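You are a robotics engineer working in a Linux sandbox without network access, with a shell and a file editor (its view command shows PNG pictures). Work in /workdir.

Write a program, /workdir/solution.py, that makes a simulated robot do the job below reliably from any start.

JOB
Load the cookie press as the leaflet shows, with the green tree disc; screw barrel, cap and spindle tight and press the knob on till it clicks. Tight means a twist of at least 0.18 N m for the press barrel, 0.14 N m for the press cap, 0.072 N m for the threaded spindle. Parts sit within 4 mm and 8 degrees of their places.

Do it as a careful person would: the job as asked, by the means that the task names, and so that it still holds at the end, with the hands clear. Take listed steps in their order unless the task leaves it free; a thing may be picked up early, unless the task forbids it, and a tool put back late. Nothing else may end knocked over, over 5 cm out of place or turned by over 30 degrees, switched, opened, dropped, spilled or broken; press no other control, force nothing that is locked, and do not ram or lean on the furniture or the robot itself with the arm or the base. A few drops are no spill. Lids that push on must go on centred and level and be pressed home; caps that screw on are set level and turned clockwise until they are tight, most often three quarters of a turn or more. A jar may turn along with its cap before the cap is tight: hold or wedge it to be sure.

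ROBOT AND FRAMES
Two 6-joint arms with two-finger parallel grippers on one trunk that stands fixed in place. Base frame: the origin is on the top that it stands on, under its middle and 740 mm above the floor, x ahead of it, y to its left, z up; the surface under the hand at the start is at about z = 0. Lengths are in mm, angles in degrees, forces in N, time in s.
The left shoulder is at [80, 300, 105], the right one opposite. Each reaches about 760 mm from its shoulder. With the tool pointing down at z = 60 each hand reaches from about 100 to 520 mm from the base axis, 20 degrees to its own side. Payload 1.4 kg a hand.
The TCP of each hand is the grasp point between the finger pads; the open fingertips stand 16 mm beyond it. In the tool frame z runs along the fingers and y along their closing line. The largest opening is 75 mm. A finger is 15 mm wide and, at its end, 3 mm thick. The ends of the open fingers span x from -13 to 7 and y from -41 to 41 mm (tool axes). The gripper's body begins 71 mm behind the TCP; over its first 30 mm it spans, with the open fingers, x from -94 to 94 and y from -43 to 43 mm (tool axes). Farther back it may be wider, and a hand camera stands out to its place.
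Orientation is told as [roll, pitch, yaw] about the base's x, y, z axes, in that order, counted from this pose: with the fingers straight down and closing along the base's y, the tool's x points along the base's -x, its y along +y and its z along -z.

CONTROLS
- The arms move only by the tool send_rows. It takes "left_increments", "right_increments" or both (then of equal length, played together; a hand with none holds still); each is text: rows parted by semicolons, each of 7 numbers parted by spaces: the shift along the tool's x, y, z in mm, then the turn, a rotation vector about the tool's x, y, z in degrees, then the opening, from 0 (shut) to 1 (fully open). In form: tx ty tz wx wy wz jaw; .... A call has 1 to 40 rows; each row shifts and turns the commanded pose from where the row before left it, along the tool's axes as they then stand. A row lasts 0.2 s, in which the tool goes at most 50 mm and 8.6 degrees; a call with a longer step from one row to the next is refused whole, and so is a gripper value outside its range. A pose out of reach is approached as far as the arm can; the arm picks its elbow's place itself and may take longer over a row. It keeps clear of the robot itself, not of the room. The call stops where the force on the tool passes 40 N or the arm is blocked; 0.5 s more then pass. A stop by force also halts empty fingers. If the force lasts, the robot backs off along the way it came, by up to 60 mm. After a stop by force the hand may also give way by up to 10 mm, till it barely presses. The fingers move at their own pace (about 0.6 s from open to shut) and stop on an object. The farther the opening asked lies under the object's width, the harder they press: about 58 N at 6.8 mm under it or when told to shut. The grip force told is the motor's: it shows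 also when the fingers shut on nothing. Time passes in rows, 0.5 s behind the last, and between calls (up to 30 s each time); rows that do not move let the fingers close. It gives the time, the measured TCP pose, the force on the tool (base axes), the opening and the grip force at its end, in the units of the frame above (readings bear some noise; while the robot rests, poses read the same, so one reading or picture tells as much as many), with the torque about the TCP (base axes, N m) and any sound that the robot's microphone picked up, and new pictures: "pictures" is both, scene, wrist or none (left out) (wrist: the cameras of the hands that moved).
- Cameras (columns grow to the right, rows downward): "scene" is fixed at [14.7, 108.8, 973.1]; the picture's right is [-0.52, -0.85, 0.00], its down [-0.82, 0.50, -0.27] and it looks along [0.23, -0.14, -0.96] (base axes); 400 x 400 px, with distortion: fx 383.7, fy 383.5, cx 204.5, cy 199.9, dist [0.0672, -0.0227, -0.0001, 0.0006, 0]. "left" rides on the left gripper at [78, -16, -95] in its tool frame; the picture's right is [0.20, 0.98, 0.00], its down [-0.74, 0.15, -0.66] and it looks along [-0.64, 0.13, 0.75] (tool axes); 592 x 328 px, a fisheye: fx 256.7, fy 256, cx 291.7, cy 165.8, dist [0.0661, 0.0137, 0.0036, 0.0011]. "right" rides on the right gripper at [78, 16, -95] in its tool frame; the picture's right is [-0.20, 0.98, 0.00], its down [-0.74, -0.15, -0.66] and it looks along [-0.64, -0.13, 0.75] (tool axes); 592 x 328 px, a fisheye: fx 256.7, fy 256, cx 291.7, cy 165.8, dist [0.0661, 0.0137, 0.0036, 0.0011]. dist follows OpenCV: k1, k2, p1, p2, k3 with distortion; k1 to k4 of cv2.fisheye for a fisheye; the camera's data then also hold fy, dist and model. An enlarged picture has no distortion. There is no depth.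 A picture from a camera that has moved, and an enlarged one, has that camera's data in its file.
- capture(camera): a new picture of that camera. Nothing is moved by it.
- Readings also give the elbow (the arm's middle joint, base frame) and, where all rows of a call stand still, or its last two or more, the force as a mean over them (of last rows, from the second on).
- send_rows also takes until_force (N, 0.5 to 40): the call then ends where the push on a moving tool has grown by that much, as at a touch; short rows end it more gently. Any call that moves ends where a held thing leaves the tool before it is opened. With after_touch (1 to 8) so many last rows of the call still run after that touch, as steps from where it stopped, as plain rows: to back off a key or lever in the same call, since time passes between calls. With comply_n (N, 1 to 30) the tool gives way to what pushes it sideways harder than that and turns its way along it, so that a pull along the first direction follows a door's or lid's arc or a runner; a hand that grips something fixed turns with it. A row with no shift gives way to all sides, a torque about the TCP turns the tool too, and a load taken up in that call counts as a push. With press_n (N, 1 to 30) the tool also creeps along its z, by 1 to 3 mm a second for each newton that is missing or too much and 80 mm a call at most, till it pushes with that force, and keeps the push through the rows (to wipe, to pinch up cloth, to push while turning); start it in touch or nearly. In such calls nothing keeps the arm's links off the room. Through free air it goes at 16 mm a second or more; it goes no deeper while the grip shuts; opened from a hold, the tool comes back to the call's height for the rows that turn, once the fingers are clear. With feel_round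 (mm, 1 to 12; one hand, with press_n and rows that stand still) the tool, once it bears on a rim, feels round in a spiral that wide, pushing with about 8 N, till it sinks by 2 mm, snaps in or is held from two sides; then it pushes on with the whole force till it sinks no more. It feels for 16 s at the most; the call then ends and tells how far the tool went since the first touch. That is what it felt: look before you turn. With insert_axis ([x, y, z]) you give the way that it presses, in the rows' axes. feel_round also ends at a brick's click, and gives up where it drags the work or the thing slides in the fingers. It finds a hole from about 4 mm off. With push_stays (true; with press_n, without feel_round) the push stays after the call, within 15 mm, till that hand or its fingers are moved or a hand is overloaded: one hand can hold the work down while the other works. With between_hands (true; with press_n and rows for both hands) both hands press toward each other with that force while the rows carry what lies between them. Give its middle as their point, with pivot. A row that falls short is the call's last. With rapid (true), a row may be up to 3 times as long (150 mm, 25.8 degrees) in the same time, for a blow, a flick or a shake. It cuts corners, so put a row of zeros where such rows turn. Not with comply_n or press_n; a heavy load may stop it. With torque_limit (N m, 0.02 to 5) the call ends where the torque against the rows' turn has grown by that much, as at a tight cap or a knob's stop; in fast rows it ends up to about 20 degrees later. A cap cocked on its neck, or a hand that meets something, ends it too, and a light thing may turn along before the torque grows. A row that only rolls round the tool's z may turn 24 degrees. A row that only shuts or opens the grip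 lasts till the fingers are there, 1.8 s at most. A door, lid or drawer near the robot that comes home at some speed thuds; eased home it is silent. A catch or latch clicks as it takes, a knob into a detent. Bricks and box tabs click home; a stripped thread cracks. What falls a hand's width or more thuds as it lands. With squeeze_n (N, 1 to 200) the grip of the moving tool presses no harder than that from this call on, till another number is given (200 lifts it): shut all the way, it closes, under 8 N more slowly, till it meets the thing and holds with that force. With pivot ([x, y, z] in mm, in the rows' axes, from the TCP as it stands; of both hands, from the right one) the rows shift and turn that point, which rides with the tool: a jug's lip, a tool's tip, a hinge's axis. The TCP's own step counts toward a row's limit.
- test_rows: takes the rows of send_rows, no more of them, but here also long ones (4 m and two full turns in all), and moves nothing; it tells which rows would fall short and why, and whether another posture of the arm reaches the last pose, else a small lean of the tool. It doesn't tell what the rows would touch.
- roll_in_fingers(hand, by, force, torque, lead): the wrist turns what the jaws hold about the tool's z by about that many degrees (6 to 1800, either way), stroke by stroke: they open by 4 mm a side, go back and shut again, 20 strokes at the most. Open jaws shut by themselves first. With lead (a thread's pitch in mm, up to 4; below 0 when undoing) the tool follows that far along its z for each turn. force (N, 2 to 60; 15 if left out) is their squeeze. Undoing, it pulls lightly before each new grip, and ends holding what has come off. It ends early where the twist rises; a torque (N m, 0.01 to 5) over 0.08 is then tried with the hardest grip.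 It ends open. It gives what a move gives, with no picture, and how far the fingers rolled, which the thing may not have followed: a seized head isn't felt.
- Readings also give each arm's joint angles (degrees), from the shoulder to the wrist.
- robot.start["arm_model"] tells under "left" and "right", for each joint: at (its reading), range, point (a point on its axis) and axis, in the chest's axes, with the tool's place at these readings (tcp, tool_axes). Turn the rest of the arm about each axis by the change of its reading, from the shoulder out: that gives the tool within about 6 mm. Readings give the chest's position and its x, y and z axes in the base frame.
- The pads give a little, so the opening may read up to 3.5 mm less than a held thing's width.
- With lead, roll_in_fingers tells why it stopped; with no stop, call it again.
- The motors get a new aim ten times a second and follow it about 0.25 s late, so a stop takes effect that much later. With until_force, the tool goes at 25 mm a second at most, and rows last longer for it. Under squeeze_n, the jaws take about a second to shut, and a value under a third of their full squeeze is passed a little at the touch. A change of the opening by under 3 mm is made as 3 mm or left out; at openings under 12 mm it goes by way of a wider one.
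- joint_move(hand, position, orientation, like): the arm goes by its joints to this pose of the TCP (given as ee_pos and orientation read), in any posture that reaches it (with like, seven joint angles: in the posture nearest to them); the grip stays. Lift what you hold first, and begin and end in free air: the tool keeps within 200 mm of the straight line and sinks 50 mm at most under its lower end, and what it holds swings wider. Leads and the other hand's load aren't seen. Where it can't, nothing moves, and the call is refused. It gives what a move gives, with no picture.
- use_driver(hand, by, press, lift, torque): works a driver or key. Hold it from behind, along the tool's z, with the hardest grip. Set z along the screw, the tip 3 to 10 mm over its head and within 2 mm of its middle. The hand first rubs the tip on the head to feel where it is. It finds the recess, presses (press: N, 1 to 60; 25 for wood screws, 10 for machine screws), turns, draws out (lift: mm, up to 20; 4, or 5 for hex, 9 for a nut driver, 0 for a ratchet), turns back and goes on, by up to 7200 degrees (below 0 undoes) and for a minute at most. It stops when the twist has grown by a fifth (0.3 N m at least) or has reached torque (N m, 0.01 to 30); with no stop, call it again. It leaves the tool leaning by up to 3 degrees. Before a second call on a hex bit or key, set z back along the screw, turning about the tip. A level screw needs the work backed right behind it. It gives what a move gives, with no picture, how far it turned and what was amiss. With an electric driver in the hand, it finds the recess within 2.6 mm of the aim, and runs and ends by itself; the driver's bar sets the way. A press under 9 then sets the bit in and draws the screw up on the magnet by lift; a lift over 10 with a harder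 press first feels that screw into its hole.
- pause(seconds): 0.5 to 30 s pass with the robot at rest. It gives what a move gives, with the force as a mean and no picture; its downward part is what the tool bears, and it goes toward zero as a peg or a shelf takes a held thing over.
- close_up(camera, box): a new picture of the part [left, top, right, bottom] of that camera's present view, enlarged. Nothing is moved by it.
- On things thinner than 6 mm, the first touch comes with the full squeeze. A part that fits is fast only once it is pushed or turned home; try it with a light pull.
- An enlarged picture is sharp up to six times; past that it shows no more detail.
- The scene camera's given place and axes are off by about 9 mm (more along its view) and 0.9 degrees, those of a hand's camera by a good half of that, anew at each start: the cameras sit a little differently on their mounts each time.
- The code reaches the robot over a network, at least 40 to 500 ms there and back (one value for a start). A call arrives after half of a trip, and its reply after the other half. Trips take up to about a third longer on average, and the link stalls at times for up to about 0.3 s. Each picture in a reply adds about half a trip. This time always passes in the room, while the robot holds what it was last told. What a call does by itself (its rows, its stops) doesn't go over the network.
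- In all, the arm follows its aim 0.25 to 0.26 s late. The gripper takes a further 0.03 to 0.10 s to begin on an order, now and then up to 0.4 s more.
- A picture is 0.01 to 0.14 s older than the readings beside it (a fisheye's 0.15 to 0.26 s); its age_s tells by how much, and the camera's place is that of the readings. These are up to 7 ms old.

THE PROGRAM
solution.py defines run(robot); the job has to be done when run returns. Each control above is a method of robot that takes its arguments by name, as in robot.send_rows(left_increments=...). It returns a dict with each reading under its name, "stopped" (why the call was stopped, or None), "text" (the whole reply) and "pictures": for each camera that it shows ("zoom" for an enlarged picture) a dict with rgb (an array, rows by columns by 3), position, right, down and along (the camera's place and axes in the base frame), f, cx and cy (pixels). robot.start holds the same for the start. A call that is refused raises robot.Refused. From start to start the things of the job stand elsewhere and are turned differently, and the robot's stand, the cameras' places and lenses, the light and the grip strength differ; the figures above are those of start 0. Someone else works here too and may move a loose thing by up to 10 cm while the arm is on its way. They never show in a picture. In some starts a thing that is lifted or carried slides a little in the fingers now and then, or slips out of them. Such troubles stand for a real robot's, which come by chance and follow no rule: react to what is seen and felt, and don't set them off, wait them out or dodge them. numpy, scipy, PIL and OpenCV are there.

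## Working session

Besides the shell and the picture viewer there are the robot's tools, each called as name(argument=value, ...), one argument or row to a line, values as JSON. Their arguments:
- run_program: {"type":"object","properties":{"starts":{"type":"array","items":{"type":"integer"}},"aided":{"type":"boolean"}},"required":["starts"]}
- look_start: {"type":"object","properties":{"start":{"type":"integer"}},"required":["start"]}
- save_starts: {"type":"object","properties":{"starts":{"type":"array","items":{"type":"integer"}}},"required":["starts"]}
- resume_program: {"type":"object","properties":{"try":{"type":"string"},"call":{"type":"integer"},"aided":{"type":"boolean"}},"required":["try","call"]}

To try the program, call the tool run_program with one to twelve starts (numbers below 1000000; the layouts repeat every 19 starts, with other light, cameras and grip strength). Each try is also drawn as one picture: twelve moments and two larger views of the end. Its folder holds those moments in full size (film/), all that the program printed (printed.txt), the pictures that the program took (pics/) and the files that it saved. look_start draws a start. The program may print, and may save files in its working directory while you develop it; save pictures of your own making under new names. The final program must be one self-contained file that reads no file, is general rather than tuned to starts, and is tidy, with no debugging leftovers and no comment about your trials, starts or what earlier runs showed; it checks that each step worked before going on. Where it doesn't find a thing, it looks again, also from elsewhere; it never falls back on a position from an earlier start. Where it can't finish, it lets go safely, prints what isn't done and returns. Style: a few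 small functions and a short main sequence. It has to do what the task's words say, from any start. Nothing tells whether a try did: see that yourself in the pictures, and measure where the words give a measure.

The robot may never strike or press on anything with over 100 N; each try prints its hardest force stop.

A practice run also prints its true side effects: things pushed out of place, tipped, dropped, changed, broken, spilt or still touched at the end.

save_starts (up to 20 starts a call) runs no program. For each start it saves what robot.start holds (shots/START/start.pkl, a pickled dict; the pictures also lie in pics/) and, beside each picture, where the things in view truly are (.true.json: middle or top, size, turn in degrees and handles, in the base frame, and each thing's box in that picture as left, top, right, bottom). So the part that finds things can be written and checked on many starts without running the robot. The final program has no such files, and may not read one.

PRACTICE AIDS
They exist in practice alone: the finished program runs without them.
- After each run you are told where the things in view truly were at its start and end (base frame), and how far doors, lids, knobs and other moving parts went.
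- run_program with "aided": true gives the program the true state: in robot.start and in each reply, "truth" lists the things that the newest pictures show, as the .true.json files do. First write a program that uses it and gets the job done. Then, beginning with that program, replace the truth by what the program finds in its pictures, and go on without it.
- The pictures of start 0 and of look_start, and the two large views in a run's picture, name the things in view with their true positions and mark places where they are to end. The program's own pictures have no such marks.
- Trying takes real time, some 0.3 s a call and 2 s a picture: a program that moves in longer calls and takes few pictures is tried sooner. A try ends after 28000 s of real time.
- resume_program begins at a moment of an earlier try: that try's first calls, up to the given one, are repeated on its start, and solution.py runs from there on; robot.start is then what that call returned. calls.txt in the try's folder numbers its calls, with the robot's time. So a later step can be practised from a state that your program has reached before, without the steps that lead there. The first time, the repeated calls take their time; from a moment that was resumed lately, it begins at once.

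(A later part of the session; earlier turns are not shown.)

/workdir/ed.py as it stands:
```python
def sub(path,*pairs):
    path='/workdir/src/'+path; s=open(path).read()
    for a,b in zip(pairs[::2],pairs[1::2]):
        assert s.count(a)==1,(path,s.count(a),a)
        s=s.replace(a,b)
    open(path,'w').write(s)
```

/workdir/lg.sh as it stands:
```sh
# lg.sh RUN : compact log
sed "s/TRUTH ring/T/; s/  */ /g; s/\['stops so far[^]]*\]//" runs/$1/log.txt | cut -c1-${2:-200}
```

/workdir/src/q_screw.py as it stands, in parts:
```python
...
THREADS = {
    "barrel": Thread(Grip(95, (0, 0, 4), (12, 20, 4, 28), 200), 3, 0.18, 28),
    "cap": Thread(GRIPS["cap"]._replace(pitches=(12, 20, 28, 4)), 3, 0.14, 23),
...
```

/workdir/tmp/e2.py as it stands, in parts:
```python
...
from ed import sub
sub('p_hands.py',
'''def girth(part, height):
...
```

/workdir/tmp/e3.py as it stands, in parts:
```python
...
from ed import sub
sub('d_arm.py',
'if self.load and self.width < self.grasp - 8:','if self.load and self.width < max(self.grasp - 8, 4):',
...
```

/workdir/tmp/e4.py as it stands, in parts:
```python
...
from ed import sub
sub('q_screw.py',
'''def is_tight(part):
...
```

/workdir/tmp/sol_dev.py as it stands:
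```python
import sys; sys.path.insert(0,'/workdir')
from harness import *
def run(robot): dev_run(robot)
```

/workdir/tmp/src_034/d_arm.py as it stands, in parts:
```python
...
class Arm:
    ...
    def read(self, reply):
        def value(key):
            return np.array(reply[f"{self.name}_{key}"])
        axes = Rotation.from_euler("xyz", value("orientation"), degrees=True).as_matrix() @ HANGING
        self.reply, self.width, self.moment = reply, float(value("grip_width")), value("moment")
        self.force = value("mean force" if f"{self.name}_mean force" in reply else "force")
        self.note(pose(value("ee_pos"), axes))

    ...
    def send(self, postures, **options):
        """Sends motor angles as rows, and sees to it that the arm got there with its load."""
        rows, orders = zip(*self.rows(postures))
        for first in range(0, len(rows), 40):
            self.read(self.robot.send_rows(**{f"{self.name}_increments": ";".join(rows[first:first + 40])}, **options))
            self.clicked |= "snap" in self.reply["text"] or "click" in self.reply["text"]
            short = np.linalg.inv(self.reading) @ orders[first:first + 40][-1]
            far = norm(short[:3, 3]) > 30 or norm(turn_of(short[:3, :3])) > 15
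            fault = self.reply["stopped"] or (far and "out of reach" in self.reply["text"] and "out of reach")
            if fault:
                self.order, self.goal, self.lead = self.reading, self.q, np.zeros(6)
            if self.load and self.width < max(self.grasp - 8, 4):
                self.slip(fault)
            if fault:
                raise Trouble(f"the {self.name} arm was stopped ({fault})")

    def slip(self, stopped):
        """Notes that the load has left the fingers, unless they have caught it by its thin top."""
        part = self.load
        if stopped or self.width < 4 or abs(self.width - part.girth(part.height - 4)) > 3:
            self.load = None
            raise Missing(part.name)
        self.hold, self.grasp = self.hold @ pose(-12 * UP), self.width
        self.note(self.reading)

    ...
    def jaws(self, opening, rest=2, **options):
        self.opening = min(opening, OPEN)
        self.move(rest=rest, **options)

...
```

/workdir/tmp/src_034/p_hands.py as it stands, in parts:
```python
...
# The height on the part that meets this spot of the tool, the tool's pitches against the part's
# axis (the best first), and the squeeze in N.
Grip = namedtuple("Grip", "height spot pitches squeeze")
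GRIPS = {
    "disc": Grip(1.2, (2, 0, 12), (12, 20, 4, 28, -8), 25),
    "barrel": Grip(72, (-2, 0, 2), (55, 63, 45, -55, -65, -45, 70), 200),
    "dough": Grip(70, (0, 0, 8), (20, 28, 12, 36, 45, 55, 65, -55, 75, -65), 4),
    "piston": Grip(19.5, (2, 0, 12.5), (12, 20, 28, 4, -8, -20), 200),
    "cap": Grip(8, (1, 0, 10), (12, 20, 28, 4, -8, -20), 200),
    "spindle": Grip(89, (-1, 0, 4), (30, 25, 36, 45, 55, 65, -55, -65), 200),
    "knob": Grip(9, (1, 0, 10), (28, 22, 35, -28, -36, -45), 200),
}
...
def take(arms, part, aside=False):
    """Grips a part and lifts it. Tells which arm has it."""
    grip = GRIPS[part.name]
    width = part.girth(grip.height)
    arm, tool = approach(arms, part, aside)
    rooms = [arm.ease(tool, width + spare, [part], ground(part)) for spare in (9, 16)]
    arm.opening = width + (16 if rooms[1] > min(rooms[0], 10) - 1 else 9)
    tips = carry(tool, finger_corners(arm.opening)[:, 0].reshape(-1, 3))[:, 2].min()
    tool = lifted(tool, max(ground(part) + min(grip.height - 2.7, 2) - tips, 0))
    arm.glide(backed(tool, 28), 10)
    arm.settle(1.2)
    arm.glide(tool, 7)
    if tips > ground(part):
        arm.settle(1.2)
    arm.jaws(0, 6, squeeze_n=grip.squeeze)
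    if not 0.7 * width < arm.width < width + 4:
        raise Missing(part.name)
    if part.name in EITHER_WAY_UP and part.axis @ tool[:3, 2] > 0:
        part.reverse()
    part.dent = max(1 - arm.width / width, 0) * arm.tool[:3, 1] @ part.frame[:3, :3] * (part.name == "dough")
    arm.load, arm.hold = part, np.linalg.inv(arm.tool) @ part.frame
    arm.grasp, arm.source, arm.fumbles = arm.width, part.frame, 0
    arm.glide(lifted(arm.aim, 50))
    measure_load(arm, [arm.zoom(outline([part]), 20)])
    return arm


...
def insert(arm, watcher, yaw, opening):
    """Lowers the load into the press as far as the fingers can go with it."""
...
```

run_program(
  starts=[64,65,66,67,68,69,70,71,72,73,74,75],
)

```text
start 64: the program ran to its end; ended at 1843 s after 705 calls; force stops 0; side effects: none; picture: runs/034_start64/film.png
truly, at the start (base frame, mm): press nose ring middle [229.0, -93.0, 11.0], turned -94.0 degrees; tree disc middle [227.0, 102.0, 23.0], turned -89.0 degrees; chilled dough log middle [327.0, 149.0, 47.0], turned -89.0 degrees; piston middle [211.0, -182.0, 19.0], turned -70.0 degrees; press barrel middle [381.0, 41.0, 31.0], turned 95.0 degrees; press cap middle [306.0, -178.0, 21.0], turned -36.0 degrees; threaded spindle middle [340.0, -300.0, 62.0], turned -90.0 degrees; press knob middle [254.0, -272.0, 18.0], turned 19.0 degrees; parts board middle [290.0, -250.0, 18.0], turned -90.0 degrees; star disc middle [227.0, 164.0, 23.0], turned -89.0 degrees; leaflet middle [530.0, -73.0, 133.0], turned -89.0 degrees; disc board middle [282.0, 103.0, 11.0], turned -89.0 degrees; cross disc middle [228.0, 40.0, 23.0], turned -89.0 degrees
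truly, at the end (base frame, mm): press nose ring middle [214.0, -95.0, 11.0], turned 180.0 degrees; tree disc middle [214.0, -95.0, 11.0], turned 154.0 degrees; chilled dough log middle [214.0, -94.0, 52.0], turned 126.0 degrees; piston middle [214.0, -94.0, 103.0], turned -19.0 degrees; press barrel middle [214.0, -95.0, 65.0], turned 95.0 degrees; press cap middle [214.0, -95.0, 119.0], turned 143.0 degrees; threaded spindle middle [214.0, -95.0, 166.0], turned -74.0 degrees; press knob middle [214.0, -95.0, 218.0], turned 130.0 degrees; parts board middle [290.0, -250.0, 18.0], turned -90.0 degrees; star disc middle [226.0, 164.0, 23.0], turned -89.0 degrees
The barrel is tight: it took 0.33 N m.
The cap is tight: it took 0.23 N m.
The spindle is tight: it took 0.16 N m.
The press is loaded, tight and has its knob on.

start 65: the program ran to its end; ended at 1502 s after 601 calls; force stops 0; side effects: none; picture: runs/034_start65/film.png
truly, at the start (base frame, mm): press nose ring middle [229.0, -25.0, 11.0], turned -68.0 degrees; tree disc middle [235.0, 160.0, 23.0], turned -90.0 degrees; chilled dough log middle [335.0, 205.0, 47.0], turned -90.0 degrees; piston middle [215.0, -243.0, 19.0], turned 60.0 degrees; press barrel middle [361.0, 121.0, 31.0], turned 117.0 degrees; press cap middle [351.0, -101.0, 21.0], turned 106.0 degrees; threaded spindle middle [340.0, -250.0, 62.0], turned -90.0 degrees; press knob middle [396.0, -240.0, 16.0], turned 119.0 degrees; parts board middle [290.0, -200.0, 18.0], turned -90.0 degrees; star disc middle [235.0, 222.0, 23.0], turned -90.0 degrees; disc board middle [290.0, 160.0, 11.0], turned -90.0 degrees; cross disc middle [235.0, 98.0, 23.0], turned -90.0 degrees; leaflet middle [545.0, -40.0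, 133.0], turned -90.0 degrees
truly, at the end (base frame, mm): press nose ring middle [203.0, -61.0, 11.0], turned 94.0 degrees; tree disc middle [202.0, -61.0, 11.0], turned -27.0 degrees; chilled dough log middle [202.0, -60.0, 52.0], turned 110.0 degrees; piston middle [203.0, -60.0, 103.0], turned 46.0 degrees; press barrel middle [203.0, -61.0, 65.0], turned 153.0 degrees; press cap middle [203.0, -61.0, 119.0], turned -138.0 degrees; threaded spindle middle [203.0, -61.0, 166.0], turned -125.0 degrees; press knob middle [203.0, -61.0, 218.0], turned 180.0 degrees; star disc middle [235.0, 222.0, 23.0], turned -90.0 degrees; parts board middle [290.0, -200.0, 18.0], turned -90.0 degrees; disc board middle [290.0, 160.0, 11.0], turned -90.0 degrees; cross disc middle [235.0, 98.0, 23.0], turned -90.0 degrees
The barrel is tight: it took 0.23 N m.
The cap is tight: it took 0.22 N m.
The spindle is tight: it took 0.12 N m.
The press is loaded, tight and has its knob on.

start 66: the program ran to its end; ended at 3899 s after 1359 calls; force stops 0; side effects: none; picture: runs/034_start66/film.png
truly, at the start (base frame, mm): press nose ring middle [195.0, 18.0, 11.0], turned -109.0 degrees; tree disc middle [179.0, 210.0, 23.0], turned -88.0 degrees; chilled dough log middle [296.0, 227.0, 47.0], turned 63.0 degrees; piston middle [290.0, -140.0, 19.0], turned -76.0 degrees; press barrel middle [267.0, 150.0, 32.0], turned 123.0 degrees; press cap middle [327.0, -52.0, 18.0], turned -114.0 degrees; threaded spindle middle [290.0, -200.0, 62.0], turned -90.0 degrees; press knob middle [157.0, -159.0, 18.0], turned 84.0 degrees; disc board middle [234.0, 212.0, 11.0], turned -88.0 degrees; star disc middle [177.0, 272.0, 23.0], turned -88.0 degrees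; cross disc middle [181.0, 148.0, 23.0], turned -88.0 degrees; parts board middle [240.0, -150.0, 18.0], turned -90.0 degrees; leaflet middle [489.0, 26.0, 133.0], turned -86.0 degrees
truly, at the end (base frame, mm): press nose ring middle [164.0, -29.0, 11.0], turned 112.0 degrees; press barrel middle [164.0, -29.0, 65.0], turned -133.0 degrees; press cap middle [164.0, -29.0, 119.0], turned 13.0 degrees; threaded spindle middle [164.0, -29.0, 166.0], turned -99.0 degrees; press knob middle [164.0, -29.0, 218.0], turned 57.0 degrees; star disc middle [133.0, 257.0, 8.0], turned -75.0 degrees; disc board middle [238.0, 199.0, 11.0], turned -84.0 degrees; parts board middle [239.0, -155.0, 18.0], turned -88.0 degrees
The barrel is tight: it took 0.23 N m.
The cap is tight: it took 0.20 N m.
spindle: the spindle is not where it should be
spindle: the spindle is not where it should be
spindle: the spindle sits 0 mm high, 15 mm aside and 18 degrees askew
spindle: the spindle is not where it should be
spindle: the spindle is not where it should be
spindle: the spindle is not where it should be
spindle: the spindle is not where it should be
spindle: the spindle is not where it should be
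spindle: the spindle is not where it should be
The spindle is tight: it took 0.16 N m.
knob: the knob is not where it should be
knob: the knob has swung in the fingers
knob: the left arm was stopped (out of reach)
while withdrawing: the left arm was stopped (out of reach)
knob: the left arm was stopped (out of reach)
while withdrawing: the left arm was stopped (out of reach)
while clearing the left hand: the left arm was stopped (out of reach)
knob: the knob has swung in the fingers
while clearing the left hand: the knob is not where it should be
The press is loaded, tight and has its knob on.

start 67: the program ran to its end; ended at 1846 s after 687 calls; force stops 0; side effects: none; picture: runs/034_start67/film.png
truly, at the start (base frame, mm): press nose ring middle [236.0, -84.0, 11.0], turned -110.0 degrees; tree disc middle [233.0, 106.0, 23.0], turned -87.0 degrees; chilled dough log middle [330.0, 156.0, 47.0], turned -87.0 degrees; piston middle [262.0, -239.0, 19.0], turned -51.0 degrees; press barrel middle [350.0, 79.0, 32.0], turned -127.0 degrees; press cap middle [348.0, -233.0, 21.0], turned 38.0 degrees; threaded spindle middle [341.0, -299.0, 62.0], turned -86.0 degrees; press knob middle [197.0, -299.0, 18.0], turned 110.0 degrees; parts board middle [288.0, -253.0, 18.0], turned -86.0 degrees; leaflet middle [536.0, -138.0, 133.0], turned -94.0 degrees; star disc middle [230.0, 168.0, 23.0], turned -87.0 degrees; disc board middle [288.0, 109.0, 11.0], turned -87.0 degrees; cross disc middle [236.0, 44.0, 23.0], turned -87.0 degrees
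truly, at the end (base frame, mm): press nose ring middle [226.0, -82.0, 11.0], turned 156.0 degrees; tree disc middle [226.0, -82.0, 11.0], turned 145.0 degrees; chilled dough log middle [225.0, -81.0, 52.0], turned 116.0 degrees; piston middle [225.0, -81.0, 103.0], turned -30.0 degrees; press barrel middle [226.0, -82.0, 65.0], turned 150.0 degrees; press cap middle [226.0, -82.0, 119.0], turned 155.0 degrees; threaded spindle middle [226.0, -82.0, 166.0], turned -82.0 degrees; press knob middle [226.0, -82.0, 218.0], turned -35.0 degrees; parts board middle [286.0, -254.0, 18.0], turned -86.0 degrees; star disc middle [230.0, 168.0, 23.0], turned -87.0 degrees
The barrel is tight: it took 0.26 N m.
The cap is tight: it took 0.24 N m.
The spindle is tight: it took 0.20 N m.
The press is loaded, tight and has its knob on.

start 68: the program ran to its end; ended at 2332 s after 773 calls; force stops 0; side effects: press dough broken; picture: runs/034_start68/film.png
truly, at the start (base frame, mm): press nose ring middle [231.0, 2.0, 11.0], turned -69.0 degrees; tree disc middle [235.0, 160.0, 23.0], turned -90.0 degrees; chilled dough log middle [346.0, 193.0, 47.0], turned 10.0 degrees; piston middle [268.0, -185.0, 19.0], turned 37.0 degrees; press barrel middle [398.0, 26.0, 24.0], turned -23.0 degrees; press cap middle [362.0, -121.0, 21.0], turned -22.0 degrees; threaded spindle middle [340.0, -250.0, 62.0], turned -90.0 degrees; press knob middle [240.0, -250.0, 18.0], turned -90.0 degrees; parts board middle [290.0, -200.0, 18.0], turned -90.0 degrees; star disc middle [235.0, 222.0, 23.0], turned -90.0 degrees; disc board middle [290.0, 160.0, 11.0], turned -90.0 degrees; leaflet middle [545.0, -93.0, 133.0], turned -85.0 degrees; cross disc middle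 [235.0, 98.0, 23.0], turned -90.0 degrees
truly, at the end (base frame, mm): press nose ring middle [219.0, -12.0, 11.0], turned -127.0 degrees; piston middle [218.0, -11.0, 103.0], turned 128.0 degrees; press barrel middle [219.0, -12.0, 65.0], turned -7.0 degrees; press cap middle [211.0, -22.0, 125.0], turned 41.0 degrees; threaded spindle middle [340.0, -250.0, 62.0], turned -90.0 degrees; press knob middle [240.0, -250.0, 18.0], turned -90.0 degrees; star disc middle [235.0, 222.0, 23.0], turned -90.0 degrees; parts board middle [290.0, -200.0, 18.0], turned -90.0 degrees; disc board middle [290.0, 160.0, 11.0], turned -90.0 degrees; cross disc middle [235.0, 98.0, 23.0], turned -90.0 degrees
The barrel is tight: it took 0.24 N m.
cap: the cap is not where it should be
cap: the cap is not where it should be
cap: the cap is not where it should be
cap: the cap is not where it should be
cap: the cap is not where it should be
cap: the cap is not where it should be
cap: the cap sits 2 mm high, 5 mm aside and 27 degrees askew
cap: the cap sits 8 mm high, 2 mm aside and 12 degrees askew
cap: the cap has swung in the fingers
cap: the cap has swung in the fingers
cap: the cap doesn't go in
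cap: there is no room to grip the cap as it lies
Stopped: gave up on the cap. Not done: cap, spindle, knob.

start 69: the program ran to its end; ended at 1785 s after 600 calls; force stops 0; side effects: none; picture: runs/034_start69/film.png
truly, at the start (base frame, mm): press nose ring middle [220.0, -37.0, 11.0], turned -99.0 degrees; tree disc middle [192.0, 183.0, 23.0], turned -95.0 degrees; chilled dough log middle [338.0, 182.0, 47.0], turned 96.0 degrees; piston middle [194.0, -131.0, 19.0], turned -23.0 degrees; press barrel middle [272.0, 100.0, 32.0], turned 79.0 degrees; press cap middle [341.0, -96.0, 17.0], turned -101.0 degrees; threaded spindle middle [290.0, -250.0, 62.0], turned -90.0 degrees; press knob middle [228.0, -238.0, 18.0], turned -87.0 degrees; parts board middle [240.0, -200.0, 18.0], turned -90.0 degrees; disc board middle [247.0, 178.0, 11.0], turned -95.0 degrees; star disc middle [197.0, 245.0, 23.0], turned -95.0 degrees; cross disc middle [186.0, 121.0, 23.0], turned -95.0 degrees; leaflet middle [488.0, -16.0, 133.0], turned -90.0 degrees; chip cookie middle [807.0, -150.0, 119.0], turned -83.0 degrees
truly, at the end (base frame, mm): press nose ring middle [347.0, -76.0, 27.0], turned -100.0 degrees; chilled dough log middle [338.0, 182.0, 47.0], turned 96.0 degrees; piston middle [195.0, -131.0, 19.0], turned -23.0 degrees; press barrel middle [347.0, -76.0, 85.0], turned 114.0 degrees; press cap middle [352.0, -78.0, 13.0], turned -95.0 degrees; threaded spindle middle [290.0, -250.0, 62.0], turned -90.0 degrees; press knob middle [228.0, -238.0, 18.0], turned -87.0 degrees; star disc middle [197.0, 245.0, 23.0], turned -95.0 degrees; parts board middle [240.0, -200.0, 18.0], turned -90.0 degrees; disc board middle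 [247.0, 178.0, 11.0], turned -95.0 degrees; cross disc middle [186.0, 121.0, 23.0], turned -95.0 degrees
barrel: the barrel is not where it should be
barrel: the press is not where it should be
barrel: the press is not where it should be
barrel: the press is not where it should be
barrel: the barrel doesn't show in the fingers
barrel: the press is not where it should be
barrel: the press is not where it should be
barrel: the press is not where it should be
barrel: the press is not where it should be
barrel: the press is not where it should be
barrel: the press is not where it should be
barrel: the press is not where it should be
Stopped: gave up on the barrel. Not done: barrel, dough, piston, cap, spindle, knob.

start 70: the program ran to its end; ended at 1595 s after 601 calls; force stops 0; side effects: press dough broken; picture: runs/034_start70/film.png
truly, at the start (base frame, mm): press nose ring middle [264.0, -28.0, 11.0], turned -115.0 degrees; tree disc middle [215.0, 135.0, 23.0], turned -79.0 degrees; chilled dough log middle [305.0, 197.0, 47.0], turned -79.0 degrees; piston middle [394.0, -219.0, 17.0], turned 165.0 degrees; press barrel middle [342.0, 114.0, 32.0], turned 93.0 degrees; press cap middle [354.0, -104.0, 21.0], turned -103.0 degrees; threaded spindle middle [340.0, -250.0, 62.0], turned -90.0 degrees; press knob middle [187.0, -227.0, 16.0], turned -104.0 degrees; parts board middle [290.0, -200.0, 18.0], turned -90.0 degrees; disc board middle [269.0, 145.0, 11.0], turned -79.0 degrees; star disc middle [204.0, 195.0, 23.0], turned -79.0 degrees; cross disc middle [226.0, 74.0, 23.0], turned -79.0 degrees; leaflet middle [540.0, -7.0, 133.0], turned -86.0 degrees
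truly, at the end (base frame, mm): press nose ring middle [255.0, -35.0, 11.0], turned -157.0 degrees; tree disc middle [256.0, -35.0, 11.0], turned -158.0 degrees; chilled dough log middle [306.0, 197.0, 47.0], turned -80.0 degrees; piston middle [394.0, -219.0, 17.0], turned 165.0 degrees; press barrel middle [255.0, -35.0, 65.0], turned -149.0 degrees; press cap middle [354.0, -104.0, 21.0], turned -103.0 degrees; threaded spindle middle [340.0, -250.0, 62.0], turned -90.0 degrees; press knob middle [187.0, -227.0, 16.0], turned -104.0 degrees; star disc middle [204.0, 195.0, 23.0], turned -79.0 degrees; parts board middle [290.0, -200.0, 18.0], turned -90.0 degrees; disc board middle [269.0, 145.0, 11.0], turned -79.0 degrees
The barrel is tight: it took 0.23 N m.
dough: the dough is not where it should be
dough: the dough is not where it should be
dough: the dough is not where it should be
dough: the dough is not where it should be
dough: the dough is not where it should be
dough: the dough is not where it should be
dough: the dough is not where it should be
dough: the dough is not where it should be
dough: the dough is not where it should be
dough: the dough is not where it should be
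dough: the dough is not where it should be
dough: the dough is not where it should be
Stopped: gave up on the dough. Not done: dough, piston, cap, spindle, knob.

start 71: the program ran to its end; ended at 3342 s after 1095 calls; force stops 0; side effects: none; picture: runs/034_start71/film.png
truly, at the start (base frame, mm): press nose ring middle [214.0, 57.0, 11.0], turned -101.0 degrees; tree disc middle [185.0, 210.0, 23.0], turned -90.0 degrees; chilled dough log middle [319.0, 171.0, 47.0], turned -111.0 degrees; piston middle [168.0, -160.0, 19.0], turned -23.0 degrees; press barrel middle [249.0, 183.0, 32.0], turned -86.0 degrees; press cap middle [302.0, -74.0, 21.0], turned 6.0 degrees; threaded spindle middle [290.0, -200.0, 62.0], turned -90.0 degrees; press knob middle [333.0, -252.0, 17.0], turned 11.0 degrees; leaflet middle [489.0, 98.0, 133.0], turned -95.0 degrees; disc board middle [240.0, 210.0, 11.0], turned -90.0 degrees; star disc middle [185.0, 272.0, 23.0], turned -90.0 degrees; parts board middle [240.0, -150.0, 18.0], turned -90.0 degrees; cross disc middle [185.0, 148.0, 23.0], turned -90.0 degrees
truly, at the end (base frame, mm): press nose ring middle [212.0, 55.0, 11.0], turned -101.0 degrees; tree disc middle [212.0, 55.0, 11.0], turned -161.0 degrees; chilled dough log middle [309.0, -116.0, 73.0], turned -146.0 degrees; piston middle [308.0, -116.0, 124.0], turned 84.0 degrees; press barrel middle [308.0, -116.0, 76.0], turned 165.0 degrees; press cap middle [305.0, -114.0, 21.0], turned -121.0 degrees; threaded spindle middle [290.0, -200.0, 62.0], turned -91.0 degrees; press knob middle [333.0, -255.0, 16.0], turned 14.0 degrees; star disc middle [185.0, 272.0, 23.0], turned -90.0 degrees; disc board middle [240.0,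 210.0, 11.0], turned -90.0 degrees; cross disc middle [185.0, 148.0, 23.0], turned -90.0 degrees; parts board middle [241.0, -149.0, 18.0], turned -91.0 degrees
barrel: the barrel doesn't show in the fingers
barrel: the barrel doesn't show in the fingers
barrel: the barrel doesn't show in the fingers
barrel: the press is not where it should be
barrel: the barrel doesn't go in
The barrel is tight: it took 0.28 N m.
piston: the piston sits 10 mm high, 0 mm aside and 2 degrees askew
piston: the piston sits 8 mm high, 2 mm aside and 0 degrees askew
piston: the piston sits 8 mm high, 2 mm aside and 1 degrees askew
piston: the piston sits 8 mm high, 1 mm aside and 1 degrees askew
piston: the piston is not where it should be
piston: the piston sits 7 mm high, 2 mm aside and 1 degrees askew
piston: the piston sits 8 mm high, 2 mm aside and 1 degrees askew
piston: the piston sits 9 mm high, 1 mm aside and 2 degrees askew
piston: the piston sits 9 mm high, 2 mm aside and 0 degrees askew
piston: the piston sits 9 mm high, 1 mm aside and 0 degrees askew
piston: the piston sits 9 mm high, 1 mm aside and 1 degrees askew
piston: the piston sits 9 mm high, 1 mm aside and 1 degrees askew
Stopped: gave up on the piston. Not done: piston, cap, spindle, knob.

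start 72: the program ran to its end; ended at 1828 s after 618 calls; force stops 0; side effects: none; picture: runs/034_start72/film.png
truly, at the start (base frame, mm): press nose ring middle [236.0, -54.0, 11.0], turned -83.0 degrees; tree disc middle [224.0, 101.0, 23.0], turned -88.0 degrees; chilled dough log middle [366.0, 132.0, 47.0], turned 79.0 degrees; piston middle [355.0, -244.0, 19.0], turned 95.0 degrees; press barrel middle [335.0, 46.0, 31.0], turned 154.0 degrees; press cap middle [333.0, -145.0, 20.0], turned -91.0 degrees; threaded spindle middle [340.0, -300.0, 62.0], turned -90.0 degrees; press knob middle [198.0, -280.0, 18.0], turned 71.0 degrees; parts board middle [290.0, -250.0, 18.0], turned -90.0 degrees; star disc middle [221.0, 163.0, 23.0], turned -88.0 degrees; disc board middle [279.0, 103.0, 11.0], turned -88.0 degrees; leaflet middle [548.0, -20.0, 133.0], turned -93.0 degrees; cross disc middle [226.0, 39.0, 23.0], turned -88.0 degrees
truly, at the end (base frame, mm): press nose ring middle [221.0, -55.0, 11.0], turned 167.0 degrees; tree disc middle [221.0, -55.0, 11.0], turned 150.0 degrees; chilled dough log middle [221.0, -56.0, 52.0], turned -96.0 degrees; piston middle [221.0, -55.0, 103.0], turned 5.0 degrees; press barrel middle [221.0, -55.0, 65.0], turned 13.0 degrees; press cap middle [221.0, -55.0, 119.0], turned -10.0 degrees; threaded spindle middle [221.0, -55.0, 166.0], turned -90.0 degrees; press knob middle [221.0, -55.0, 218.0], turned -157.0 degrees; parts board middle [290.0, -250.0, 18.0], turned -90.0 degrees; star disc middle [221.0, 163.0, 23.0], turned -88.0 degrees; disc board middle [279.0, 103.0, 11.0], turned -88.0 degrees
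The barrel is tight: it took 0.29 N m.
The cap is tight: it took 0.24 N m.
The spindle is tight: it took 0.13 N m.
The press is loaded, tight and has its knob on.

start 73: the program ran to its end; ended at 1564 s after 620 calls; force stops 0; side effects: none; picture: runs/034_start73/film.png
truly, at the start (base frame, mm): press nose ring middle [263.0, -30.0, 11.0], turned -75.0 degrees; tree disc middle [235.0, 160.0, 23.0], turned -90.0 degrees; chilled dough log middle [369.0, 206.0, 47.0], turned -113.0 degrees; piston middle [340.0, -105.0, 19.0], turned -162.0 degrees; press barrel middle [312.0, 117.0, 32.0], turned 146.0 degrees; press cap middle [389.0, -182.0, 20.0], turned 104.0 degrees; threaded spindle middle [340.0, -250.0, 62.0], turned -90.0 degrees; press knob middle [243.0, -232.0, 18.0], turned 8.0 degrees; parts board middle [290.0, -200.0, 18.0], turned -90.0 degrees; star disc middle [235.0, 222.0, 23.0], turned -90.0 degrees; disc board middle [290.0, 160.0, 11.0], turned -90.0 degrees; leaflet middle [541.0, -76.0, 133.0], turned -89.0 degrees; cross disc middle [235.0, 98.0, 23.0], turned -90.0 degrees
truly, at the end (base frame, mm): press nose ring middle [247.0, -53.0, 11.0], turned 149.0 degrees; tree disc middle [246.0, -52.0, 11.0], turned 50.0 degrees; chilled dough log middle [247.0, -53.0, 52.0], turned 54.0 degrees; piston middle [247.0, -53.0, 103.0], turned 104.0 degrees; press barrel middle [247.0, -53.0, 65.0], turned -121.0 degrees; press cap middle [247.0, -53.0, 119.0], turned -136.0 degrees; threaded spindle middle [247.0, -53.0, 166.0], turned -122.0 degrees; press knob middle [247.0, -53.0, 218.0], turned -34.0 degrees; star disc middle [235.0, 222.0, 23.0], turned -90.0 degrees; parts board middle [290.0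, -200.0, 18.0], turned -90.0 degrees; disc board middle [290.0, 160.0, 11.0], turned -90.0 degrees; cross disc middle [226.0, 102.0, 23.0], turned -85.0 degrees
The barrel is tight: it took 0.22 N m.
The cap is tight: it took 0.27 N m.
The spindle is tight: it took 0.15 N m.
The press is loaded, tight and has its knob on.

start 74: the program ran to its end; ended at 1829 s after 686 calls; force stops 0; side effects: none; picture: runs/034_start74/film.png
truly, at the start (base frame, mm): press nose ring middle [178.0, 18.0, 11.0], turned -71.0 degrees; tree disc middle [193.0, 235.0, 23.0], turned -108.0 degrees; chilled dough log middle [326.0, 219.0, 47.0], turned -175.0 degrees; piston middle [190.0, -100.0, 19.0], turned -90.0 degrees; press barrel middle [242.0, 142.0, 32.0], turned 116.0 degrees; press cap middle [277.0, -69.0, 21.0], turned 81.0 degrees; threaded spindle middle [290.0, -200.0, 62.0], turned -90.0 degrees; press knob middle [165.0, -171.0, 18.0], turned 96.0 degrees; leaflet middle [485.0, 99.0, 133.0], turned -89.0 degrees; star disc middle [212.0, 294.0, 23.0], turned -108.0 degrees; disc board middle [245.0, 218.0, 11.0], turned -108.0 degrees; parts board middle [240.0, -150.0, 18.0], turned -90.0 degrees; cross disc middle [174.0, 176.0, 23.0], turned -108.0 degrees
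truly, at the end (base frame, mm): press nose ring middle [165.0, 2.0, 11.0], turned -167.0 degrees; tree disc middle [165.0, 2.0, 11.0], turned 80.0 degrees; chilled dough log middle [165.0, 3.0, 52.0], turned 59.0 degrees; piston middle [164.0, 2.0, 103.0], turned -70.0 degrees; press barrel middle [165.0, 2.0, 65.0], turned 132.0 degrees; press cap middle [165.0, 2.0, 119.0], turned -94.0 degrees; threaded spindle middle [165.0, 2.0, 166.0], turned -89.0 degrees; press knob middle [165.0, 2.0, 218.0], turned 49.0 degrees; star disc middle [212.0, 294.0, 23.0], turned -108.0 degrees; disc board middle [245.0, 218.0, 11.0], turned -108.0 degrees; cross disc middle [173.0, 177.0, 23.0], turned -108.0 degrees; parts board middle [240.0, -150.0, 18.0], turned -90.0 degrees
The barrel is tight: it took 0.22 N m.
The cap is tight: it took 0.23 N m.
The spindle is tight: it took 0.15 N m.
The press is loaded, tight and has its knob on.

start 75: the program ran to its end; ended at 2076 s after 691 calls; force stops 0; side effects: none; picture: runs/034_start75/film.png
truly, at the start (base frame, mm): press nose ring middle [200.0, -79.0, 11.0], turned -67.0 degrees; tree disc middle [184.0, 101.0, 23.0], turned -87.0 degrees; chilled dough log middle [315.0, 141.0, 47.0], turned -4.0 degrees; press barrel middle [305.0, -1.0, 30.0], turned -160.0 degrees; press cap middle [300.0, -187.0, 21.0], turned -166.0 degrees; threaded spindle middle [290.0, -300.0, 62.0], turned -90.0 degrees; press knob middle [190.0, -300.0, 18.0], turned -90.0 degrees; parts board middle [240.0, -250.0, 18.0], turned -90.0 degrees; star disc middle [181.0, 163.0, 23.0], turned -87.0 degrees; disc board middle [239.0, 103.0, 11.0], turned -87.0 degrees; leaflet middle [489.0, -8.0, 133.0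], turned -86.0 degrees; cross disc middle [187.0, 39.0, 23.0], turned -87.0 degrees; chip cookie middle [807.0, -200.0, 119.0], turned -83.0 degrees
truly, at the end (base frame, mm): press nose ring middle [196.0, -78.0, 11.0], turned 127.0 degrees; piston middle [195.0, -78.0, 103.0], turned -2.0 degrees; press barrel middle [196.0, -78.0, 65.0], turned -44.0 degrees; press cap middle [196.0, -78.0, 119.0], turned 20.0 degrees; threaded spindle middle [196.0, -78.0, 166.0], turned -55.0 degrees; press knob middle [196.0, -78.0, 218.0], turned 46.0 degrees; parts board middle [240.0, -250.0, 18.0], turned -90.0 degrees; star disc middle [181.0, 163.0, 23.0], turned -87.0 degrees; disc board middle [239.0, 104.0, 11.0], turned -87.0 degrees
The barrel is tight: it took 0.26 N m.
piston: the right arm was stopped (out of reach)
piston: the right arm was stopped (stopped in row 6 (right hand): the arm was blocked (arm near the robot's body); the commanded pose is now the measured one)
cap: the cap is not where it should be
The cap is tight: it took 0.20 N m.
The spindle is tight: it took 0.19 N m.
The press is loaded, tight and has its knob on.
```

View /workdir/runs/034_start70/film.png

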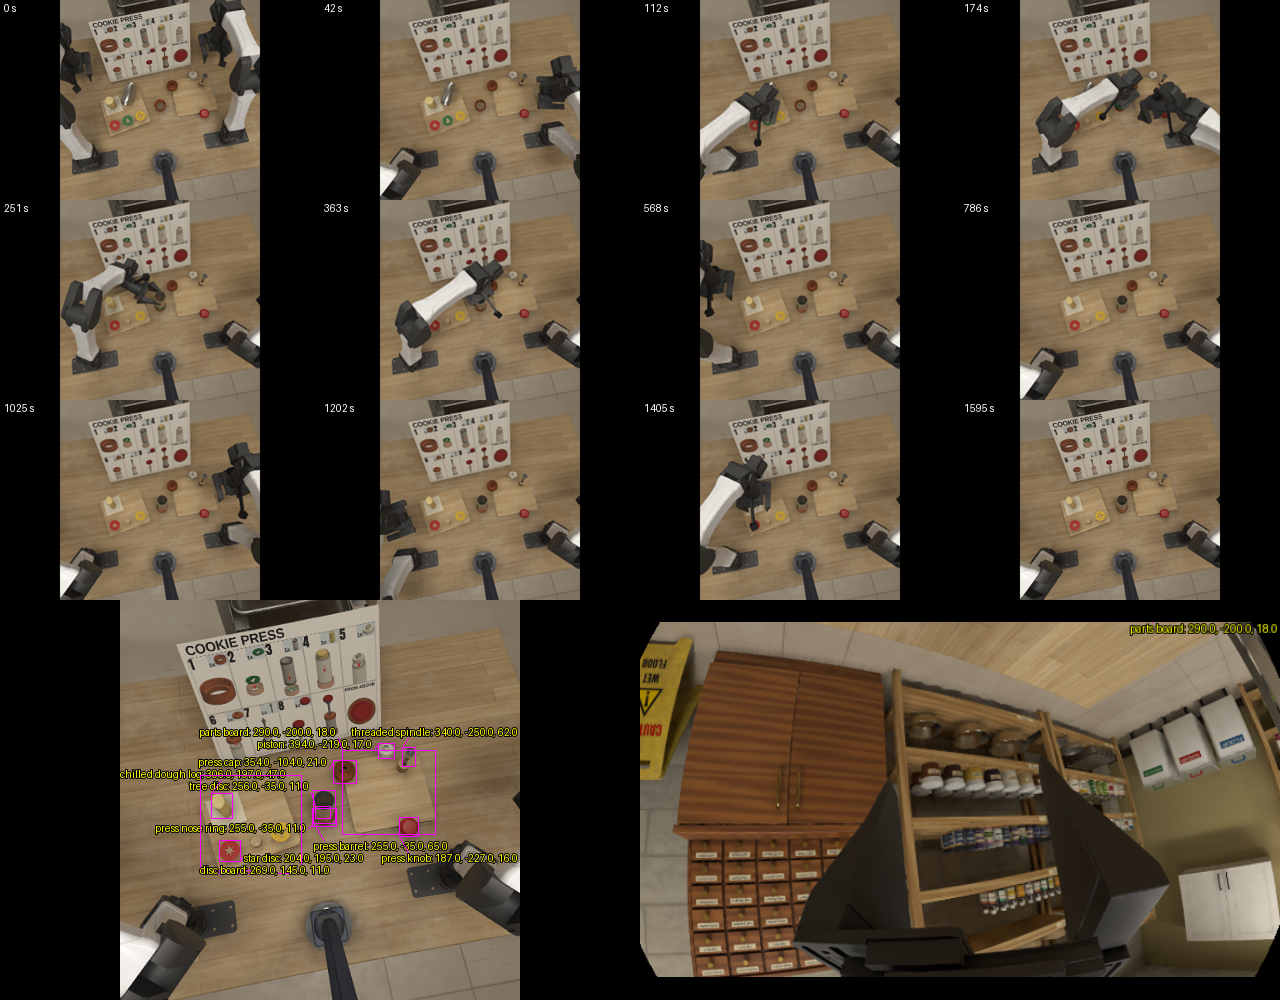

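```bash
cd /workdir; cp tmp/sol_dev.py solution.py; ls runs/034_start70/pics | wc -l; ls runs/034_start70/pics | grep zoom.png | tr '\n' ' '
```

```text
464
049_zoom.png 060_zoom.png 064_zoom.png 065_zoom.png 070_zoom.png 071_zoom.png 077_zoom.png 078_zoom.png 083_zoom.png 084_zoom.png 090_zoom.png 093_zoom.png 094_zoom.png 096_zoom.png 105_zoom.png 110_zoom.png 111_zoom.png 116_zoom.png 117_zoom.png 119_zoom.png 120_zoom.png 126_zoom.png 129_zoom.png 146_zoom.png 160_zoom.png 175_zoom.png 192_zoom.png 195_zoom.png 244_zoom.png 289_zoom.png 331_zoom.png 367_zoom.png 411_zoom.png 452_zoom.png 495_zoom.png 536_zoom.png 575_zoom.png 617_zoom.png 656_zoom.png 
```

```bash
cd /workdir/runs; python ../mont.py ../tmp/m.png 3 0.6 034_start70/pics/{195,244,289,331,367,656}_zoom.png; sed -n 190,212p 034_start70/calls.txt | tr '\n' ';'
```

```text
190 503.7 s capture;191 508.9 s send_rows;192 509.0 s capture;193 513.0 s send_rows;194 513.1 s capture;195 515.9 s send_rows;196 516.0 s capture;197 520.3 s send_rows;198 520.4 s capture;199 524.4 s send_rows;200 524.5 s capture;201 527.3 s send_rows;202 527.4 s capture;203 531.2 s send_rows;204 531.3 s capture;205 536.1 s send_rows;206 556.1 s send_rows;207 556.3 s close_up;208 560.7 s send_rows;209 564.2 s send_rows;210 567.7 s send_rows;211 567.8 s capture;212 571.4 s send_rows;
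```

View /workdir/tmp/m.png

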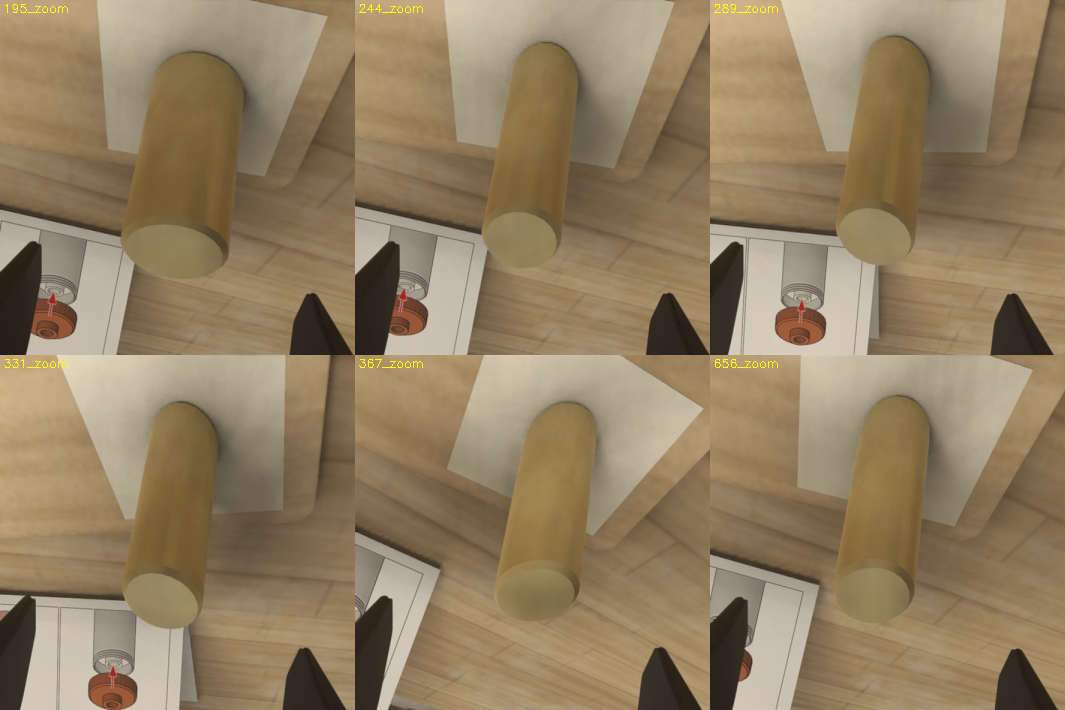

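```bash
cd /workdir; sed -n 158,178p runs/034_start70/calls.txt | tr '\n' ';'; echo; grep -H "squeeze_n': 4" runs/0{28,29,33}_*/log.txt | sed 's/ \[.*\] w / w /' | cut -c6-100; sh lg.sh 033_start62 200 | grep -B4 -A3 "squeeze_n': 4"
```

```text
158 428.2 s send_rows;159 428.3 s close_up;160 431.2 s send_rows;161 435.2 s send_rows;162 435.3 s close_up;163 437.2 s send_rows;164 443.1 s send_rows;165 444.9 s send_rows;166 448.8 s send_rows;167 451.2 s send_rows;168 453.3 s send_rows;169 455.1 s send_rows;170 458.6 s send_rows;171 461.7 s send_rows;172 461.8 s capture;173 467.0 s send_rows;174 467.2 s capture;175 471.5 s send_rows;176 471.6 s capture;177 474.4 s send_rows;178 474.6 s capture;
028_start21/log.txt: #156 403.7 l n7 {'squeeze_n': 4} w 31.7 5.7  
028_start23/log.txt: #189 495.2 l n7 {'squeeze_n': 4} w 32.9 3.7  
028_start28/log.txt: #199 567.9 l n7 {'squeeze_n': 4} w 32.9 3.8  
028_start30/log.txt: #164 461.9 l n7 {'squeeze_n': 4} w 33.0 3.9  
028_start31/log.txt: #187 465.8 l n7 {'squeeze_n': 4} w 31.7 6.4  
028_start32/log.txt: #447 1108.7 l n7 {'squeeze_n': 4} w 32.9 4.1  
028_start33/log.txt: #407 1124.6 l n7 {'squeeze_n': 4} w 33.1 3.7  
029_start34/log.txt: #183 505.3 l n7 {'squeeze_n': 4} w 32.9 4.2  
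029_start35/log.txt: #508 1559.7 l n7 {'squeeze_n': 4} w 32.9 4.0  
029_start36/log.txt: #208 602.5 l n7 {'squeeze_n': 4} w 34.0 2.4  
029_start37/log.txt: #378 1216.6 l n7 {'squeeze_n': 4} w 33.0 3.7  
029_start38/log.txt: #212 628.5 l n7 {'squeeze_n': 4} w 32.8 3.9  
029_start39/log.txt: #207 621.5 r n7 {'squeeze_n': 4} w 32.9 4.0  
029_start40/log.txt: #207 555.3 l n7 {'squeeze_n': 4} w 32.8 4.2  
029_start41/log.txt: #241 743.2 l n7 {'squeeze_n': 4} w 32.8 3.6  
029_start42/log.txt: #184 547.5 l n7 {'squeeze_n': 4} w 33.8 3.2  
029_start43/log.txt: #192 531.6 l n7 {'squeeze_n': 4} w 32.9 3.9  
029_start44/log.txt: #179 566.8 l n7 {'squeeze_n': 4} w 30.2 6.7  
029_start45/log.txt: #305 831.1 l n7 {'squeeze_n': 4} w 31.6 6.2  
033_start47/log.txt: #263 668.1 l n7 {'squeeze_n': 4} w 33.8 3.0  
033_start48/log.txt: #265 823.0 l n7 {'squeeze_n': 4} w 33.1 3.7  
033_start50/log.txt: #187 493.1 l n7 {'squeeze_n': 4} w 33.5 3.0  
033_start51/log.txt: #158 419.1 l n7 {'squeeze_n': 4} w 32.9 4.0  
033_start53/log.txt: #212 587.3 l n7 {'squeeze_n': 4} w 32.7 4.0  
033_start55/log.txt: #189 527.8 l n7 {'squeeze_n': 4} w 33.9 3.0  
033_start56/log.txt: #158 483.5 l n7 {'squeeze_n': 4} w 32.6 3.7  
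033_start57/log.txt: #228 726.6 l n7 {'squeeze_n': 4} w 33.0 4.1  
033_start58/log.txt: #164 457.1 r n7 {'squeeze_n': 4} w 33.1 4.2  
033_start60/log.txt: #208 600.8 l n7 {'squeeze_n': 4} w 32.9 4.1  
033_start62/log.txt: #479 1304.7 l n7 {'squeeze_n': 4} w 33.0 4.4  
033_start63/log.txt: #204 577.1 l n7 {'squeeze_n': 4} w 31.5 5.3  
 #475 1287.5 l n26 [238.0, 207.4, 112.3] [0.5, -28.6, -1.6] F [0.0, 0.5, 0.4] [-0.01, 0.04, 0.0] w 55.1 0.0 
 #476 1289.6 l n7 [251.7, 207.5, 86.8] [0.5, -28.0, -1.6] F [-1.27, -1.55, 2.36] [0.05, 0.01, 0.12] w 55.1 0.0 
 #477 1295.5 l n26 [252.2, 207.0, 89.2] [0.2, -29.0, -1.5] F [1.3, -3.1, 3.2] [0.0, -0.02, 0.07] w 55.1 0.0 
 #478 1301.4 l n26 [250.3, 206.4, 87.4] [0.9, -28.3, -2.2] F [1.4, 1.4, -2.8] [-0.03, -0.03, -0.02] w 55.1 0.0 
 #479 1304.7 l n7 {'squeeze_n': 4} [250.5, 206.3, 87.7] [0.8, -28.3, -2.0] F [1.05, 0.68, -0.24] [0.01, 0.0, -0.1] w 33.0 4.4 
 #480 1307.1 l n9 [250.1, 209.5, 136.1] [1.1, -27.9, -1.6] F [-2.86, 0.98, -4.84] [-0.02, -0.09, 0.02] w 33.0 4.6 
 fit f481_124_dough measure_load [0.53, 0.54] at [249.8 205.9 57. ] moved [ 0.8 -1.7 -0.8] tilt 1.2 by 0.5 | T [254. 211. 96.] t0 y-166
<< take left w 33.0 | T [254. 211. 96.] t0 y-166
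```

```bash
cd /workdir; cat > tmp/e5.py <<'EOF'
import sys; sys.path.insert(0,'/workdir')
from ed import sub
sub('p_hands.py',
'''# axis (the best first), and the squeeze in N.
Grip = namedtuple("Grip", "height spot pitches squeeze")''','''# axis (the best first), the squeeze in N, and the opening to shut to, which spares the dough a dent.
Grip = namedtuple("Grip", "height spot pitches squeeze shut", defaults=[200, 0])''',
'(55, 63, 45, -55, -65, -45, 70), 200)','(55, 63, 45, -55, -65, -45, 70))',
'75, -65), 4),','75, -65), 6, 32),',
'"piston": Grip(19.5, (2, 0, 12.5), (12, 20, 28, 4, -8, -20), 200)','"piston": Grip(19.5, (2, 0, 12.5), (12, 20, 28, 4, -8, -20))',
'"cap": Grip(8, (1, 0, 10), (12, 20, 28, 4, -8, -20), 200)','"cap": Grip(8, (1, 0, 10), (12, 20, 28, 4, -8, -20))',
'65, -55, -65), 200),\n    "knob"','65, -55, -65)),\n    "knob"',
'-28, -36, -45), 200)','-28, -36, -45))',
'''    arm.jaws(0, 6, squeeze_n=grip.squeeze)
    if not 0.7 * width < arm.width < width + 4:''','''    arm.jaws(grip.shut, 6, squeeze_n=grip.squeeze)
    if arm.slack or not 0.7 * width < arm.width < width + 4:''')
sub('q_screw.py','(12, 20, 4, 28), 200), 3','(12, 20, 4, 28)), 3')
sub('d_arm.py',
'''        self.force = value("mean force"''','''        self.slack = value("finger_force") < 1.2
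        self.force = value("mean force"''',
'if self.load and self.width < max(self.grasp - 8, 4):','if self.load and (self.slack or self.width < max(self.grasp - 8, 4)):',
'if stopped or self.width < 4 or abs(','if stopped or self.slack or self.width < 4 or abs(')
EOF
python tmp/e5.py; sh build.sh; cd runs; for s in 68 69 71; do ls 034_start$s/pics | grep zoom.png | sed 's/_zoom.png//' | tr '\n' ' '; echo; done
```

```text
053 060 064 065 070 071 077 078 083 084 090 091 096 097 103 106 107 109 119 124 125 130 131 136 137 141 142 145 146 152 154 168 182 196 212 216 223 227 228 232 233 238 239 243 244 249 250 254 255 260 261 263 264 266 267 274 278 286 290 291 296 297 301 302 304 305 307 308 316 318 325 372 422 471 473 521 567 573 576 577 582 583 587 588 592 593 597 598 602 603 608 609 614 617 621 628 631 632 637 638 640 641 647 650 658 663 664 673 674 675 676 680 681 687 688 693 694 696 697 699 700 701 702 706 707 711 712 716 717 721 722 724 725 727 728 729 731 735 736 740 741 743 744 746 747 748 749 753 754 758 759 763 764 769 770 774 775 777 778 780 781 
051 059 061 067 073 078 082 085 130 131 133 141 146 147 152 153 155 156 158 159 160 161 166 167 172 173 177 178 179 180 236 237 238 239 289 290 294 295 300 301 302 303 307 308 309 310 355 356 357 358 366 367 371 372 376 377 382 383 387 388 392 393 397 398 400 401 404 405 412 454 493 533 574 614 656 
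050 061 065 066 071 072 078 081 082 086 094 1001 1002 1004 1005 1008 1009 100 1015 1018 101 1025 1028 1029 1033 1034 1038 1039 1041 1042 1044 1045 1050 1053 1062 1065 1066 106 1070 1071 1073 1074 1076 1077 107 1082 1085 1091 1094 1095 1099 109 1100 1104 1105 1107 1108 110 1110 1111 1117 1120 1126 1129 112 1130 1134 1135 1139 113 1140 1144 1145 1149 114 1150 1152 1153 1155 1156 115 1161 121 122 127 128 132 133 135 136 143 144 145 147 154 155 159 160 161 163 229 230 233 241 246 247 248 249 293 294 298 299 303 304 309 310 314 315 319 320 325 326 328 329 331 332 333 334 338 339 341 342 344 345 346 347 352 353 357 358 362 363 368 369 373 374 378 379 381 382 384 385 386 387 392 393 397 398 402 403 407 408 413 414 418 419 421 422 424 425 432 433 437 438 442 443 447 448 453 454 458 459 461 462 464 465 466 467 471 472 476 477 482 483 487 488 492 493 497 498 500 501 503 505 506 507 511 512 516 517 521 522 526 527 532 533 537 538 540 541 543 544 545 546 550 551 555 556 561 562 566 567 571 572 576 577 579 580 582 583 590 592 603 613 623 632 642 653 664 673 682 692 703 707 714 717 718 722 723 728 729 731 732 734 735 740 742 751 754 755 760 761 765 766 770 771 775 776 778 779 781 782 787 791 801 804 805 809 810 814 815 819 820 824 825 830 831 835 836 838 839 841 842 843 844 848 849 851 852 854 855 860 863 870 874 875 879 880 884 885 887 888 890 891 896 899 906 909 910 914 915 920 921 925 926 928 929 931 932 937 941 944 947 956 961 962 966 967 969 970 972 973 978 981 987 991 992 996 997 
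```

```bash
cd /workdir/runs; python ../mont.py ../tmp/m.png 6 0.36 034_start71/pics/{094,100,101,106,107,109,110,112,113,114,115,121}_zoom.png 034_start69/pics/{130,131,133,141,146,147,152,153,155,156,158,159,160,161,166,167,172,173,177,178,179,180,236,237}_zoom.png
```

```text
(no output)
```

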